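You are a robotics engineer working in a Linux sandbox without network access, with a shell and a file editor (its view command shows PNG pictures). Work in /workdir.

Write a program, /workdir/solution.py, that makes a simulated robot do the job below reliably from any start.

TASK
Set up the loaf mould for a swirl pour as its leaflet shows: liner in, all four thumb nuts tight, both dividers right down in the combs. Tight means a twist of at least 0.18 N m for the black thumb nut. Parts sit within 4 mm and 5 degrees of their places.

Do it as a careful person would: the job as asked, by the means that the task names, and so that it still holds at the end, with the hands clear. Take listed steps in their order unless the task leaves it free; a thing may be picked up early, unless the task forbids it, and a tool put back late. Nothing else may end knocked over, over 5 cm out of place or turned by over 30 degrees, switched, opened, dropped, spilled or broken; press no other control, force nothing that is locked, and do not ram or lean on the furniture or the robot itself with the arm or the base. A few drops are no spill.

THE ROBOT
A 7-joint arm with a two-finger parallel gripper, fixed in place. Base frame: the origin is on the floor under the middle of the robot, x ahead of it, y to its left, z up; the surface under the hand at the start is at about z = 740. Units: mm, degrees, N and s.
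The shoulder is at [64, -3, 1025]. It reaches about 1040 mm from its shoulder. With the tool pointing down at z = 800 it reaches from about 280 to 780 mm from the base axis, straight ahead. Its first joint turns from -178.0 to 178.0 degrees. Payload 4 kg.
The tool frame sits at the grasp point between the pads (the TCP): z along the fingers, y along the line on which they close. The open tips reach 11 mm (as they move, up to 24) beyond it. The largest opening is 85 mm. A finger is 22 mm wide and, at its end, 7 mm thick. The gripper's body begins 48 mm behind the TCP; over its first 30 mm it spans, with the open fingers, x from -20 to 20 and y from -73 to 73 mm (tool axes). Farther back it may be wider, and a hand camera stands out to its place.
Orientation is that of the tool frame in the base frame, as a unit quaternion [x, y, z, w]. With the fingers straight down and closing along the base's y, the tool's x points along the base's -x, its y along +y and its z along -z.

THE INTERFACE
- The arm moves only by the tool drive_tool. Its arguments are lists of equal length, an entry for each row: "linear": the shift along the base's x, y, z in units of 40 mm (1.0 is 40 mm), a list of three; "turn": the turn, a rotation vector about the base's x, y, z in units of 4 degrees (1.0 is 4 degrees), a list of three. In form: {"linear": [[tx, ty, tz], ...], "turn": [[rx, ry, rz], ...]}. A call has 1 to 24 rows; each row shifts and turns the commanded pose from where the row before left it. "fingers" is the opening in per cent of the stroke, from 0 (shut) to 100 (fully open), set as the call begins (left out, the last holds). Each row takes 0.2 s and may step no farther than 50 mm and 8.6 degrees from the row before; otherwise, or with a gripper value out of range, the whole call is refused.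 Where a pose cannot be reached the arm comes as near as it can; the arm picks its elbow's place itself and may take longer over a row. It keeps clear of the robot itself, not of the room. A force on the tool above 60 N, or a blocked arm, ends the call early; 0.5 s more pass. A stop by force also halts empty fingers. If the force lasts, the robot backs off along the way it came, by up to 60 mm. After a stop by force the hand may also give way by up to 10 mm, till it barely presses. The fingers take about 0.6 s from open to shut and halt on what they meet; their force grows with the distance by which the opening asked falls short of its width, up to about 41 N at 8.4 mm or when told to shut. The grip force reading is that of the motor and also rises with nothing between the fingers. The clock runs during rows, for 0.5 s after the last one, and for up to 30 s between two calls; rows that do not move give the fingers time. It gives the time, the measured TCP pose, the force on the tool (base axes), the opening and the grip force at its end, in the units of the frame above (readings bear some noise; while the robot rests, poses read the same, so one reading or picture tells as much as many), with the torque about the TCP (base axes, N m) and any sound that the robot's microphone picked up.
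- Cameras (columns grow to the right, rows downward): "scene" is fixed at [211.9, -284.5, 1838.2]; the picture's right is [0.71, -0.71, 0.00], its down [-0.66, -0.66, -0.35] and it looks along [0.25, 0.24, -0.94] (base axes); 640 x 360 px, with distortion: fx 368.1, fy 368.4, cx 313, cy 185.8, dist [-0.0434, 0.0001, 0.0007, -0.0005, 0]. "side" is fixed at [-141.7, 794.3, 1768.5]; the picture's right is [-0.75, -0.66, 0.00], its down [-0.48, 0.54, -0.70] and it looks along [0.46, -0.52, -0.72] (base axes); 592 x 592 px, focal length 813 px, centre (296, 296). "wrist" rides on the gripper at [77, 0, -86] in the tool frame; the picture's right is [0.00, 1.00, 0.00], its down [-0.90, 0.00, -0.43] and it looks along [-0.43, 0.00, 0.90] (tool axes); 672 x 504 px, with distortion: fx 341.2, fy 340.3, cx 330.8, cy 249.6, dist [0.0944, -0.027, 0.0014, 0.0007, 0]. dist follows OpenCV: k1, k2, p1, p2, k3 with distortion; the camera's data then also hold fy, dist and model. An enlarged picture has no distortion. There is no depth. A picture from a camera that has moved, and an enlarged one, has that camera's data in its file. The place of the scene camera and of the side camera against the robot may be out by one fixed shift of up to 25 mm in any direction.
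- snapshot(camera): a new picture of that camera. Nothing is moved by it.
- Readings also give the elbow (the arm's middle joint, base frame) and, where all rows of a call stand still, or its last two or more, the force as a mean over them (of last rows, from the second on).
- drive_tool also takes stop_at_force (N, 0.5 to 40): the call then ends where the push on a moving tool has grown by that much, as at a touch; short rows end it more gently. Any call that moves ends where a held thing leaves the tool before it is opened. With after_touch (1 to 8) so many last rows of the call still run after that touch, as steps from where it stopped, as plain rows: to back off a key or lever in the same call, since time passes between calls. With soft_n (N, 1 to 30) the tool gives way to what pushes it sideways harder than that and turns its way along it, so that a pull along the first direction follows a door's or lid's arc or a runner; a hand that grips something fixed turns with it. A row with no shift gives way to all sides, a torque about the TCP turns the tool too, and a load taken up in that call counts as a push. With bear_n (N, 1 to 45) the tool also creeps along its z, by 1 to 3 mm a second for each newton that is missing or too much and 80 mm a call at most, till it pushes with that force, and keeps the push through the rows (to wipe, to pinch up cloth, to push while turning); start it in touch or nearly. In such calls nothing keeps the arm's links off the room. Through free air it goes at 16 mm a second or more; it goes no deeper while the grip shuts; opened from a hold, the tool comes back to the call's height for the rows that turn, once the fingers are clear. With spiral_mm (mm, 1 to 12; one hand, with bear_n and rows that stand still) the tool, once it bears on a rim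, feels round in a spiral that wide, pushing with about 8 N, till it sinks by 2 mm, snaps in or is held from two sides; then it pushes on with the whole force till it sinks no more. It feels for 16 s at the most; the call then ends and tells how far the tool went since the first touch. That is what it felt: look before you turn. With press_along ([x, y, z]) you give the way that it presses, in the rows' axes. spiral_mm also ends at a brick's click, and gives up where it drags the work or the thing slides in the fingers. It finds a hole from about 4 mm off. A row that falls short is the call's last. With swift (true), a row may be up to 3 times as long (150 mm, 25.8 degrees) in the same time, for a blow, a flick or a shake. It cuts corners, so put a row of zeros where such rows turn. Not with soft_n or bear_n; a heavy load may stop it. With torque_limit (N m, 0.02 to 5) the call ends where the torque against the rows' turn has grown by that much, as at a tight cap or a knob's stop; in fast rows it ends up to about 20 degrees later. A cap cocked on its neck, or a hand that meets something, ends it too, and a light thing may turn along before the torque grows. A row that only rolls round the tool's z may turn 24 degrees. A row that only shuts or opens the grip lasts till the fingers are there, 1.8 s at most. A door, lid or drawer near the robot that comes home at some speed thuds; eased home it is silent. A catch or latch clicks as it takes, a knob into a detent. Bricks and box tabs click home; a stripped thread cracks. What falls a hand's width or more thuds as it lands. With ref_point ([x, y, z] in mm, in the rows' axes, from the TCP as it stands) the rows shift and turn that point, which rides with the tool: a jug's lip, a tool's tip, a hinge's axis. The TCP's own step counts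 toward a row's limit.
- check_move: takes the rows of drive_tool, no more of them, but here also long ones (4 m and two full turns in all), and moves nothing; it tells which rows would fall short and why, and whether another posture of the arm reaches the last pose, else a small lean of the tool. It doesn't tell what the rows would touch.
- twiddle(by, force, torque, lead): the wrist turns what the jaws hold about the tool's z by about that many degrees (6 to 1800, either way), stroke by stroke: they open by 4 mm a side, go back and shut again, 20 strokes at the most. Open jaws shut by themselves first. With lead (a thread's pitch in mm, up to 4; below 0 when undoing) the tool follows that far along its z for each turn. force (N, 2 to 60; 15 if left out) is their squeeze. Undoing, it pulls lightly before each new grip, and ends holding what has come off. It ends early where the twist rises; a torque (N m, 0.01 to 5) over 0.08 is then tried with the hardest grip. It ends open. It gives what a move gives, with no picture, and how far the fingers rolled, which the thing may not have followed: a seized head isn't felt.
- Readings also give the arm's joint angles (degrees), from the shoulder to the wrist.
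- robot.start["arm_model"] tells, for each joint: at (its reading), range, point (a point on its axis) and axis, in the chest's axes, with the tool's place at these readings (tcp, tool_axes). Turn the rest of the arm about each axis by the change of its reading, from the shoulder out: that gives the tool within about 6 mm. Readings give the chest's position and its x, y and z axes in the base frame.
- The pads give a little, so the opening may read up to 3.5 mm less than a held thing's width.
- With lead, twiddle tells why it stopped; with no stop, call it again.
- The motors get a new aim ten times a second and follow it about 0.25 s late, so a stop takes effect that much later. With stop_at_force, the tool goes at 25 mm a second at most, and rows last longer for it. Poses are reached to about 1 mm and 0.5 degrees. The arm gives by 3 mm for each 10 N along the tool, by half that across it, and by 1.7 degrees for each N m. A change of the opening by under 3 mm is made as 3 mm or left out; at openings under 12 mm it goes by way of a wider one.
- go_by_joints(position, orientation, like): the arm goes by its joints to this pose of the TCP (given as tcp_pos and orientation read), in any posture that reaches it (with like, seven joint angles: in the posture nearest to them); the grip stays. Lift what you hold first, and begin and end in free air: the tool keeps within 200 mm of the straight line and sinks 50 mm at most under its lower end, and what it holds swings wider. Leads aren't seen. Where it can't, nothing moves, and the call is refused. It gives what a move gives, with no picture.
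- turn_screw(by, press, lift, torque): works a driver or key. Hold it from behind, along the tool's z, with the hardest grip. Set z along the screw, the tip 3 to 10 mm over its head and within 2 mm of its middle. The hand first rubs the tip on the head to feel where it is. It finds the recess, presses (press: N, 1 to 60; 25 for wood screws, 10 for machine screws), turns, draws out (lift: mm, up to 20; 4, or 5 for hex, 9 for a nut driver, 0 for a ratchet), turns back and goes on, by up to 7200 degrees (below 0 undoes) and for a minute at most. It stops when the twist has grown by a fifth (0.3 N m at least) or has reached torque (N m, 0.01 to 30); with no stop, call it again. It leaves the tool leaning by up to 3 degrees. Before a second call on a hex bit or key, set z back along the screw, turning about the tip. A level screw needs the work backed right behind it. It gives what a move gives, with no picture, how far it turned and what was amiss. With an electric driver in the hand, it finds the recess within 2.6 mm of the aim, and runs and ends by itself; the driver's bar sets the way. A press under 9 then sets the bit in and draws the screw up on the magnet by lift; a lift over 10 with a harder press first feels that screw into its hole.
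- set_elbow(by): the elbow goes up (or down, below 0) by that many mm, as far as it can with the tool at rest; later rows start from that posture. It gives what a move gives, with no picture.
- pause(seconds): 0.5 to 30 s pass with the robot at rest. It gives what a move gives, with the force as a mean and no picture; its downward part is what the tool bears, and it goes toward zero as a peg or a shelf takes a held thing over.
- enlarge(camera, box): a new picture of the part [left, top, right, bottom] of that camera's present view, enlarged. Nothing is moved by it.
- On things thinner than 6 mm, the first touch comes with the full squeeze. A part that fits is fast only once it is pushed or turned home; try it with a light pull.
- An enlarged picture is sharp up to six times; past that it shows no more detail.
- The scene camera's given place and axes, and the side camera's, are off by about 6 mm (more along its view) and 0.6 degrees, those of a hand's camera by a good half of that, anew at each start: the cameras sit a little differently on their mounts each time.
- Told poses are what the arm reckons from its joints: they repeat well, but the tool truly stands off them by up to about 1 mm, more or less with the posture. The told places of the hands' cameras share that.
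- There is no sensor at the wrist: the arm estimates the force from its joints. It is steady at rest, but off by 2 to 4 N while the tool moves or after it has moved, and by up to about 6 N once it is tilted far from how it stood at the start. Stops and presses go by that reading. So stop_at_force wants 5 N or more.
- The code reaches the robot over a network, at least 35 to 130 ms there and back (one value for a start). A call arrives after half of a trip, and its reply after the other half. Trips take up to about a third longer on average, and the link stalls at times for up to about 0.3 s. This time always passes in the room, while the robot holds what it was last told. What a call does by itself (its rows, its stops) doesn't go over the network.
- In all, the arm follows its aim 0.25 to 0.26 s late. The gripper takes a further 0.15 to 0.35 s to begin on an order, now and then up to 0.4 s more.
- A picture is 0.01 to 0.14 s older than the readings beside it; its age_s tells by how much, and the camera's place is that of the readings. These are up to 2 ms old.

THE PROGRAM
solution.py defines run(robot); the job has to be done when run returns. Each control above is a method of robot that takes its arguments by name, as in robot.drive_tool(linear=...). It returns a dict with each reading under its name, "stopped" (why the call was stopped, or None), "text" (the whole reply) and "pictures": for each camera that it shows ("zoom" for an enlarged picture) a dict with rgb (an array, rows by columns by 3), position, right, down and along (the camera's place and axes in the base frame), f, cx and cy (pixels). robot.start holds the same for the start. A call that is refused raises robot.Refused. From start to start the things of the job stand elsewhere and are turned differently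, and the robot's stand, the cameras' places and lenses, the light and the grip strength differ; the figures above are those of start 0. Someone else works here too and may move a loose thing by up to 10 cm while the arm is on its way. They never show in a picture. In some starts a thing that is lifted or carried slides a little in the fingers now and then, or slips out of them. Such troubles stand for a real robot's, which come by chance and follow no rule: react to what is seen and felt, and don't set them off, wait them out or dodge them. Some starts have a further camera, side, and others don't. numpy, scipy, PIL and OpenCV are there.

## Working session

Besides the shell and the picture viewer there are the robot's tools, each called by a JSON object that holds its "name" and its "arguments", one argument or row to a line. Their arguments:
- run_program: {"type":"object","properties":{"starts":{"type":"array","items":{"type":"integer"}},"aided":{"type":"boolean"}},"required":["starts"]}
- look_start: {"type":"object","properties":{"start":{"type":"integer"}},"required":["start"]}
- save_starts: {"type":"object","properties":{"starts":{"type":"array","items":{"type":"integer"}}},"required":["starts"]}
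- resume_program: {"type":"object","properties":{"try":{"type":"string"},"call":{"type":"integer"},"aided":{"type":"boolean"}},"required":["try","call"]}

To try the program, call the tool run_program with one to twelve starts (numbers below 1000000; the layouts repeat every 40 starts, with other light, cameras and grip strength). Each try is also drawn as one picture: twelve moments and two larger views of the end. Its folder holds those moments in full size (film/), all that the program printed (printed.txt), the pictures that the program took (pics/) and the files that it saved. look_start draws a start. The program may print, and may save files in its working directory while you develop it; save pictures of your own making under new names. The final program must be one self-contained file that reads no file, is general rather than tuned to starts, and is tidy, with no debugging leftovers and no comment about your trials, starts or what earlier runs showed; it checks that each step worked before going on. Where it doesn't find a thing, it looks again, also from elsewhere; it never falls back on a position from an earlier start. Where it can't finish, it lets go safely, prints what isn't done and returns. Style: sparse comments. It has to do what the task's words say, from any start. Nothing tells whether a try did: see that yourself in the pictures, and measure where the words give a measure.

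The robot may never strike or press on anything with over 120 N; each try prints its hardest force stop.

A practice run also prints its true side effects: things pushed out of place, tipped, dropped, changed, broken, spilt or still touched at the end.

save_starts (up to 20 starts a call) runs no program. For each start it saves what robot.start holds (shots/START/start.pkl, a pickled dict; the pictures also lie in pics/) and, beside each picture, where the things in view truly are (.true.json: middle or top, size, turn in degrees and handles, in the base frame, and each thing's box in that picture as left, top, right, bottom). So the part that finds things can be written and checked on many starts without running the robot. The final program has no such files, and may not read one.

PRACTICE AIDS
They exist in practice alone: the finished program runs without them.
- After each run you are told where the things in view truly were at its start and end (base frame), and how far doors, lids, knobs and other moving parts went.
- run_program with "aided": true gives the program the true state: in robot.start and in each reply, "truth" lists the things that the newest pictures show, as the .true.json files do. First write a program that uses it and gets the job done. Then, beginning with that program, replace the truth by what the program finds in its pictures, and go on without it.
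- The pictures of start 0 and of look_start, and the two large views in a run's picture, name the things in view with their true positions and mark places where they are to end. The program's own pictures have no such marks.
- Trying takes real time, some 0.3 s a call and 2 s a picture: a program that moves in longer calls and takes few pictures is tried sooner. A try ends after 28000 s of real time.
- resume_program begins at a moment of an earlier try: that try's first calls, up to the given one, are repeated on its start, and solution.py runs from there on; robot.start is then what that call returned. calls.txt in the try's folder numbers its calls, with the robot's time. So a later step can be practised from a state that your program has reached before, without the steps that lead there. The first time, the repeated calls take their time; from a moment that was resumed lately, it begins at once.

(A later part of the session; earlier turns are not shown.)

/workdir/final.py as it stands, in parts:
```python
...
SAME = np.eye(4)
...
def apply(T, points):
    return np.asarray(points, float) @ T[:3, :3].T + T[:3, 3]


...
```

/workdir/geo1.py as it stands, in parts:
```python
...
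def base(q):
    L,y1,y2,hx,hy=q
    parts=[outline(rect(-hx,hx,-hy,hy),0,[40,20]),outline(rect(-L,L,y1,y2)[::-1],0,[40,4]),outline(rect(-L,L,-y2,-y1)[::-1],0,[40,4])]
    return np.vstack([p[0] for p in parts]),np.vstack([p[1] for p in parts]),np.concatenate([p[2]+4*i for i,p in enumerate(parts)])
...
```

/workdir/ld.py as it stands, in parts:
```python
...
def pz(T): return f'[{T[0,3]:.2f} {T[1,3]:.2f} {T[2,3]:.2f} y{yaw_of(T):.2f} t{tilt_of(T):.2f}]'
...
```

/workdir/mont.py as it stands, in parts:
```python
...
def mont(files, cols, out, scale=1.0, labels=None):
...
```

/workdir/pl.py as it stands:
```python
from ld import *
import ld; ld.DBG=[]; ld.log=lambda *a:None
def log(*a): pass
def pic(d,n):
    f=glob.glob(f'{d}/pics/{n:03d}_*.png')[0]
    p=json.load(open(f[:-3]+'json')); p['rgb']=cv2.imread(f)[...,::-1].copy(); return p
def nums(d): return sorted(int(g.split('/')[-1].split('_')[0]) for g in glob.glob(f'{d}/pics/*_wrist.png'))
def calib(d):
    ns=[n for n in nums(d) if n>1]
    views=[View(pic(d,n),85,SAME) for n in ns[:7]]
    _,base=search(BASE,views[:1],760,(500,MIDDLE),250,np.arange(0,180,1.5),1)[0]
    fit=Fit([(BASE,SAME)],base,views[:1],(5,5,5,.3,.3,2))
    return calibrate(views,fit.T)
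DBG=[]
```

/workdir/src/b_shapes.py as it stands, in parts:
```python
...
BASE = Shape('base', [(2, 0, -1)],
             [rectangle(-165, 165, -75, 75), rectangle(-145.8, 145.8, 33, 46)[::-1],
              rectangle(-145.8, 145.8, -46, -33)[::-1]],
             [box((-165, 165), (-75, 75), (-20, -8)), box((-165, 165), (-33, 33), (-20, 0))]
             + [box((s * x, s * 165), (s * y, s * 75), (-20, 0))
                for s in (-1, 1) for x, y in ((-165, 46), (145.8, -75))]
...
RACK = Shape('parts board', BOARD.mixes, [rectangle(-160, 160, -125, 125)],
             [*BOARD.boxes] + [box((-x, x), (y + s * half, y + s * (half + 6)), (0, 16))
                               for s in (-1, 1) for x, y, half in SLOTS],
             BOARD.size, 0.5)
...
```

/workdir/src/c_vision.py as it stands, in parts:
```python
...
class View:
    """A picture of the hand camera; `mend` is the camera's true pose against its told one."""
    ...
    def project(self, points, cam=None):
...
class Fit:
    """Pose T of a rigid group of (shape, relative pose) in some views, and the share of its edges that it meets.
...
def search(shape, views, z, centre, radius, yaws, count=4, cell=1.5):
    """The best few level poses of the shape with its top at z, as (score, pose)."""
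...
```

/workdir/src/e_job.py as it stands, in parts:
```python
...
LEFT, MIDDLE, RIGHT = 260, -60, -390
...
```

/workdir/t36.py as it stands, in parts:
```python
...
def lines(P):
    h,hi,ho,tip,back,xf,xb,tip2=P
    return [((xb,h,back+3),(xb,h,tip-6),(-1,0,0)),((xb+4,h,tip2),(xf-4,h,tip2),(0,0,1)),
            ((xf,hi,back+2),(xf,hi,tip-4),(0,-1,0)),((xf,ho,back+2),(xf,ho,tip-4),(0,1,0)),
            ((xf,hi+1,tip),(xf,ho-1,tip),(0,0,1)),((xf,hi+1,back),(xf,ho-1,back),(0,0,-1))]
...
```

```bash
cd /workdir && cp final_v2.py solution.py; d=$(ls -d runs/* | tail -1); echo $d; grep -vE "   \. | mould " $d/log.txt | cut -c1-220 | tail -70
```

```text
runs/051_start288
 1941 #680   again short wall [-0.05  0.05 -0.55] 0.50/2 TRUTH [-0.3 -0.1 -0. ] tilt 0/0.2 yaw -90.0 [0]
 1941 #680   again short wall [-0.05 -0.86 -0.57] 0.00/2 TRUTH [ 0.7 -0.8 -0. ] tilt 0/0.2 yaw -90.0 [-1]
 1941 #680   again liner [ 0.38 -0.93 -0.57] 0.91/196 TRUTH [ 2.1 -0.2 -0. ] tilt 0/0.1 yaw 0.0 [81]
 1942 #680   again comb [-0.15 -0.75 -0.48] 0.98/102 TRUTH [-0.4 -0.3  0.4] tilt 0/0.2 yaw 90.0 [49]
 1942 #680   again comb [ 0.17 -0.84 -0.57] 0.99/101 TRUTH [0.1 0.6 0.5] tilt 0/0.2 yaw -89.0 [50]
 1942 #680   again thumb nut [-0.38 -0.38 -0.69] 0.90/42 TRUTH [0.9 0.2 0.1] tilt 0/0.1 yaw 50.0 [17]
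 1942 #680   again thumb nut [-0.36 -0.05 -0.33] 0.93/44 TRUTH [ 0.8 -0.1 -0.2] tilt 0/0.2 yaw 153.0 [19]
 1942 #680   again thumb nut [ 0.62 -0.28 -0.7 ] 0.98/44 TRUTH [0.9 0.3 0.1] tilt 0/0.2 yaw -50.0 [21]
 1942 #680   again thumb nut [ 0.58 -0.03 -0.34] 0.86/42 TRUTH [ 0.8 -0.  -0.2] tilt 0/0.2 yaw -135.0 [15]
 1942 #680 AMISS []
 1948 #686   cand divider 0.70 [570.33 367.05 850.89 y174.00 t0.02] sh0.46/72
 1948 #686   cand divider 0.70 [574.89 405.87 851.16 y173.25 t0.05] sh0.49/83
 1948 #686   cand divider 0.67 [536.37 256.19 851.01 y173.76 t0.01] sh0.43/103
 1948 #686   cand divider 0.66 [561.58 351.10 851.43 y173.69 t0.02] sh1.00/72
 1948 #686   cand divider 0.64 [556.75 306.33 851.15 y173.74 t0.02] sh0.98/99
 1953 #690 hover divider [556.90 306.56 851.20 y173.74 t0.02] sh0.81/58
 1958 #694 SAVE held11 694
 1958 #694 TEST pivot 20 [([562.0, 350.0, 801.0], 2, -6.0), ([557.0, 307.0, 832.0], 0, -6.0)]
 1981 #702 PIVOTED [([562.0, 350.0, 801.0], 2, -6.0), ([457.0, 10.0, 998.0], 19, 90.0)]
 1981 #702 ASKEW
 1989 #705 carried [-0.92  0.58  0.61][ 0.34  0.08 -0.07] [ 45.  55.   0.  37.  -0.  87. 129.] [36.0, 59.3, -34.7, 35.0, 29.3, 91.0, 118.8]
 2018 #714 carried [ 0.24  0.1  -0.13][-0.47  0.01  0.03] [ 44.  13.   0.  93.  18.  59. -51.] [43.7, 13.3, -0.5, 92.8, 18.1, 59.3, -51.6]
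 2021 #718 carried [ 0.7  -0.08 -0.54][ 0.18 -0.1  -0.32] [ 55.  26.   0.  74.  19.  68. -60.] [53.4, 26.4, -2.1, 73.5, 20.1, 68.3, -60.4]
 2024 #722 carried [-0.01  0.44 -0.57][-0.04 -0.1   0.22] [ 62.  44.   0.  42.  19.  83. -63.] [61.5, 44.3, -1.1, 41.7, 20.2, 83.8, -62.8]
 2027 #726 carried [0.54 0.55 0.18][-0.09  0.21 -0.24] [ 47.  51.   0.  26.   7.  97. -46.] [45.9, 51.0, -5.3, 25.4, 11.9, 96.8, -46.6]
 2030 #730 carried [ 1.07 -0.19 -1.56][-0.09  0.1  -0.24] [ 39.  51.   0.  26.   6.  96. -38.] [38.0, 51.3, -5.6, 24.5, 11.1, 96.5, -38.9]
 2033 #734 carried [-0.41  0.33  0.69][ 0.02 -0.24 -0.23] [ 29.  37.   0.  52.   5.  82. -29.] [26.0, 37.5, -6.8, 51.8, 9.3, 82.5, -31.4]
 2040 #736      cand divider 275 0.91/666 [561.02 344.45 801.55][ -0.26  -6.47 173.66]
 2041 #736   stock divider 275 0.91/666 [561.02 344.45 801.55][ -0.26  -6.47 173.66] TRUTH [ 0.1 -0.5 -0.6] tilt 5/4.3 yaw -6.0
 2055 #736      cand divider 276 0.95/609 [569.61 437.1  765.11][89.54 -4.33 -4.56]
 2056 #736   stock divider 276 0.95/609 [569.61 437.1  765.11][89.54 -4.33 -4.56] TRUTH [ 0.3 -1.1 -0.9] tilt 90/89.6 yaw 174.0
 2056 #736      cand divider 70 0.61/634 [562.58 361.15 805.86][24.12 -0.91 -6.11]
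 2056 #736   spots
 2056 #736 TRUE [([561.0, 345.0, 801.0], 5, -6.0), ([570.0, 438.0, 764.0], 90, 174.0)]
 2056 #736   plan 0 of 2000 rests 0 best 0 usual True inf+0.0 w3.0 slant 90 [45.   0.  59.1][180.   0.   0.]
 2056 #736   plan 398 of 2000 rests 0 best 1 usual True 0.9+0.0 w3.0 slant 4 [-45.    0.   59.1][  0. 180.   0.]
 2069 #738 carried [ 0.15 -0.16 -0.07][ 0.08 -0.18 -0.03] [ 30.  49.   0.  54.  -4.  74. -35.] [26.1, 49.5, -8.0, 53.8, 2.6, 74.4, -38.1]
 2075 #748 closer 3 [-0.02 -0.37 -0.38][-0.29  0.08  0.03] [122, 120, 120, 122] 0.89/315 TRUTH [ 0.1 -0.1 -0.2] tilt 5/4.6 yaw -6.0
 2088 #755 carried [ 0.14 -0.06  0.32][ 0.13 -0.04  0.04] [ 7. 32.  0. 72. -0. 76. 83.] [-9.0, 35.0, -29.2, 71.5, 16.6, 77.8, 70.7]
 2088 #755 SAVE held11 755
 2088 #755 TEST pivot -20 [([582.0, 19.0, 936.0], 0, 90.0), ([570.0, 438.0, 764.0], 90, 174.0)]
 2106 #763 PIVOTED [([456.0, 34.0, 966.0], 20, 90.0), ([570.0, 438.0, 764.0], 90, 174.0)]
 2106 #763 ASKEW
 2115 #766 carried [ 0.49 -0.36  0.15][-0.12  0.11  0.05] [ 45.  55.   0.  37.  -0.  87. 129.] [34.6, 59.4, -39.0, 36.4, 32.6, 90.6, 117.2]
 2142 #775 carried [-0.12 -0.1  -0.02][0.11 0.01 0.02] [ 44.  13.   0.  94.  18.  59. -51.] [40.4, 13.0, -4.1, 93.3, 18.8, 58.9, -51.9]
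 2145 #779 carried [0.05 0.63 0.48][0.11 0.01 0.02] [ 55.  26.   0.  74.  19.  68. -60.] [51.4, 26.2, -5.2, 74.2, 21.9, 68.3, -62.0]
 2148 #783 carried [-0.31  0.05 -0.2 ][-0.11  0.01 -0.02] [ 62.  44.   0.  43.  19.  83. -63.] [60.5, 44.0, -4.0, 42.5, 22.5, 83.7, -63.8]
 2151 #787 carried [ 0.17  0.26 -0.01][-0.02  0.1   0.23] [ 47.  51.   0.  26.   7.  97. -46.] [45.3, 51.2, -8.0, 25.2, 14.1, 97.0, -47.7]
 2154 #791 carried [-0.06 -0.16 -0.24][-0.02 -0.02  0.23] [ 39.  51.   0.  26.   6.  96. -38.] [37.4, 51.3, -8.2, 24.9, 13.3, 96.4, -40.0]
 2157 #795 carried [-0.08 -0.54 -0.42][0.08 0.1  0.35] [ 29.  37.   0.  52.   5.  82. -29.] [24.7, 37.5, -9.5, 51.9, 11.1, 82.4, -32.7]
 2179 #797      cand divider 272 0.89/697 [574.86 493.2  755.59][  7.42 140.68 106.38]
 2179 #797      cand divider 270 0.89/697 [574.86 493.2  755.57][-105.7     5.57   -4.03]
 2179 #797      cand divider 247 0.87/664 [594.37 623.37 741.7 ][ -10.88 -122.03  121.85]
 2179 #797   stock divider 247 0.87/664 [594.37 623.37 741.7 ][ -10.88 -122.03  121.85] TRUTH [-0.5  0.7 -0.7] tilt 90/90.1 yaw 170.0
 2193 #797      cand divider 272 0.89/697 [574.86 493.2  755.59][  7.42 140.68 106.38]
 2193 #797      cand divider 270 0.89/697 [574.86 493.2  755.57][-105.7     5.57   -4.03]
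 2193 #797   spots
 2193 #797 TRUE [([595.0, 624.0, 741.0], 90, 170.0), ([575.0, 494.0, 755.0], 74, 174.0)]
 2193 #797   plan 0 of 2000 rests 0 best 0 usual True inf+0.0 w3.0 slant 90 [45.   0.  59.1][180.   0.   0.]
 2210 #800 carried [ 0.09 -0.73 -0.04][-0.2   0.15 -0.16] [ 25.   2.   0. 106.  11.  52. -30.] [16.3, 2.3, -8.8, 106.0, 12.3, 52.2, -30.8]
 2213 #804 carried [0.35 0.21 0.38][0.11 0.26 0.02] [ 42.  12.   0.  95.  17.  58. -50.] [30.5, 12.1, -14.6, 95.0, 21.7, 58.6, -53.4]
 2217 #809 carried [-0.31 -0.09  0.58][-0.02  0.15  0.11] [ 54.  24.   0.  77.  19.  67. -60.] [53.7, 24.6, -0.2, 76.6, 19.4, 66.6, -59.8]
 2220 #813 carried [-0.93 -1.09  0.05][-0.12  0.1   0.1 ] [ 38.  51.   0.  26.   6.  96. -37.] [37.7, 50.9, -2.5, 25.5, 8.4, 95.8, -37.9]
 2223 #817 carried [0.56 0.4  0.14][0.1  0.1  0.12] [ 28.  36.   0.  54.   5.  81. -28.] [25.8, 36.0, -3.7, 54.2, 7.0, 81.0, -29.3]
 2226 #821 carried [ 0.7  -0.03  0.08][-0.33 -0.02 -0.14] [ 15.  28.   0.  67.   3.  75. -15.] [12.8, 28.8, -3.6, 66.6, 5.0, 75.2, -16.6]
 2249 #823      cand divider 162 0.76/620 [575.04 493.54 755.27][  7.37 140.73 106.34]
 2249 #823      cand divider 161 0.76/620 [575.03 493.53 755.29][-105.74    5.53   -4.  ]
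 2249 #823   spots
 2249 #823 TRUE [([595.0, 624.0, 741.0], 90, 170.0), ([575.0, 494.0, 755.0], 74, 174.0)]
 2249 #823 TROUBLE Trouble('enough')
```

```bash
cd /workdir && grep -E "#(70[3-9]|71[01]|76[4-9]|77[0-2]) " runs/051_start288/log.txt | cut -c1-270; cat > t40.py <<'E'
from pl import *
TR={282:(423,290),284:(555,306),288:(562,349),291:(596,293),293:(446,239),298:(440,257)}; ims=[]
for s,t in TR.items():
    d=f'runs/049_start{s}'; mend,base,_=calib(d); ns=[n for n in nums(d) if n>1]; top=base[2,3]
    views=[View(pic(d,n),85,mend) for n in ns[9:11]]
    for sc,T in search(RACK,views,top-9,(500,LEFT),220,np.arange(-45,45,1.5),1):
        f=Fit([(RACK,SAME)],T,views,(3,3,.3,.1,.1,2),[(base,BASE.boxes,0)]); print(s,t,round(sc,2),pz(f.T),round(f.share,2))
    if s in(288,282):
      for v in views:
        im=v.rgb[...,::-1].copy()
        for a,b,_,_ in RACK.wire.lines[0:12:3]:
            q=v.project(apply(f.T,np.linspace(a,b,30))); cv2.polylines(im,[np.rint(q*16).astype(np.int32)],False,(0,255,0),1,cv2.LINE_AA,4)
        ims.append(im)
mont(ims,2,'v/a.png')
E
python3 t40.py
```

```text
 1986 #703    . drive 20 [ 59.86 361.75  18.52] {} t 1910.9 p 517.4 426.5 1056.7 F 1.1 0.2 -1.3 M -0.03 0.16 0.07 g 2.9 15.4 j 35 52 -36 28 28 104 118
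 1987 #704    . drive 1 [-7.85 19.26 -2.48] {} t 1911.7 p 508.9 445.6 1055.2 F 0.4 -1.0 -1.4 M 0.24 0.04 0.26 g 2.9 15.1 j 38 54 -36 25 29 105 121
 1989 #705    . drive 6 [  20.22   19.53 -114.49] {} t 1913.4 p 530.1 465.6 940.1 F 1.4 -1.7 0.3 M 0.2 0.16 0.1 g 2.9 15.0 j 36 59 -35 35 29 91 119
 1989 #705 carried [-0.92  0.58  0.61][ 0.34  0.08 -0.07] [ 45.  55.   0.  37.  -0.  87. 129.] [36.0, 59.3, -34.7, 35.0, 29.3, 91.0, 118.8]
 1994 #706    . drive 18 [ -0.98  -0.47 -69.39] {'stop_at_force': 12} t 1917.6 p 529.2 466.0 876.0 F 1.1 -0.9 8.9 M 0.17 0.19 0.01 g 2.9 15.2 j 34 61 -34 44 30 81 116
 2001 #707    . drive 20 [0. 0. 0.] {'bear_n': 15, 'press_along': [0, 0, -1]} t 1922.2 p 532.8 465.8 873.6 F 4.8 -2.5 14.8 M 0.19 0.14 0.13 g 2.9 16.1 j 34 61 -34 45 30 80 116
 2006 #708    . drive 13 [ -8.66 -46.08 -23.78] {} t 1925.4 p 521.0 420.9 843.1 F 0.7 0.6 6.9 M 0.16 -0.18 -0.11 g 3.6 15.1 j 7 54 -46 87 27 33 121
 2008 #709    . drive 1 [0. 0. 0.] {'fingers': 18.823529411764707} t 1927.0 p 520.7 421.0 843.0 F -0.5 -0.4 0.2 M 0.06 -0.05 -0.04 g 16.0 0.6 j 7 54 -46 87 27 34 121
 2010 #710    . drive 3 [ -1.43 -13.59  26.71] {} t 1928.3 p 518.0 406.7 865.2 F -0.4 -0.4 -0.1 M 0.04 0.0 0.08 g 16.0 0.0 j 5 51 -48 87 26 37 122
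 2012 #711    . drive 1 [0. 0. 0.] {'fingers': 100.0} t 1930.4 p 517.5 406.5 864.8 F -0.4 0.0 -0.4 M -0.08 0.0 0.06 g 85.1 0.0 j 5 52 -48 87 26 37 122
 2112 #764    . drive 20 [ 60.53 361.72  19.53] {} t 2024.4 p 517.3 426.5 1056.7 F 0.1 -0.9 -0.9 M 0.26 0.01 0.07 g 2.9 15.2 j 35 52 -38 28 30 104 118
 2113 #765    . drive 1 [-7.94 18.94 -2.83] {} t 2025.2 p 509.4 445.8 1054.6 F 0.4 -1.7 -0.1 M 0.19 0.2 0.03 g 2.9 15.2 j 38 54 -37 26 31 105 121
 2115 #766    . drive 6 [  19.53   19.01 -114.25] {} t 2027.0 p 528.4 464.5 940.2 F 1.1 -0.6 -1.5 M 0.09 0.3 0.16 g 2.9 15.2 j 35 59 -39 36 33 91 117
 2115 #766 carried [ 0.49 -0.36  0.15][-0.12  0.11  0.05] [ 45.  55.   0.  37.  -0.  87. 129.] [34.6, 59.4, -39.0, 36.4, 32.6, 90.6, 117.2]
 2120 #767    . drive 18 [  0.53   0.31 -69.85] {'stop_at_force': 12} t 2031.2 p 529.4 464.5 873.4 F 1.3 -0.6 6.2 M 0.11 0.06 0.14 g 2.9 15.1 j 33 62 -38 45 33 81 115
 2127 #768    . drive 20 [0. 0. 0.] {'bear_n': 15, 'press_along': [0, 0, -1]} t 2035.8 p 529.4 466.9 859.2 F 0.1 0.8 6.2 M 0.6 0.15 0.18 g 4.8 17.0 j 32 62 -38 46 33 79 115
 2132 #769    . drive 11 [ -5.45 -47.5   -9.73] {} t 2038.6 p 523.8 418.5 846.1 F 1.3 1.4 1.1 M 0.32 0.17 0.21 g 4.8 17.4 j 6 54 -49 86 31 36 117
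 2133 #770    . drive 1 [0. 0. 0.] {'fingers': 18.823529411764707} t 2039.9 p 523.4 417.3 846.0 F 0.6 -0.4 -1.5 M 0.14 -0.08 0.12 g 16.0 0.1 j 6 54 -49 86 31 36 117
 2134 #771    . drive 3 [ -1.48 -13.14  26.93] {} t 2041.1 p 522.3 404.4 873.0 F 0.1 0.3 -1.1 M -0.01 -0.07 0.08 g 16.0 0.1 j 4 52 -51 86 30 39 118
 2136 #772    . drive 1 [0. 0. 0.] {'fingers': 100.0} t 2043.4 p 522.2 404.5 872.6 F 0.2 0.3 -1.1 M 0.0 -0.07 0.08 g 85.1 0.1 j 4 52 -51 86 30 39 118
282 (423, 290) 0.62 [423.15 290.08 750.86 y-0.96 t0.05] 0.83
284 (555, 306) 0.7 [555.21 305.16 751.73 y-4.77 t0.04] 0.7
288 (562, 349) 0.57 [562.98 362.25 751.52 y-6.26 t0.01] 0.62
291 (596, 293) 0.73 [595.90 292.93 751.65 y0.62 t0.06] 0.82
293 (446, 239) 0.71 [445.38 237.86 751.42 y-3.10 t0.07] 0.77
298 (440, 257) 0.71 [439.60 256.33 751.56 y4.70 t0.05] 0.79
```

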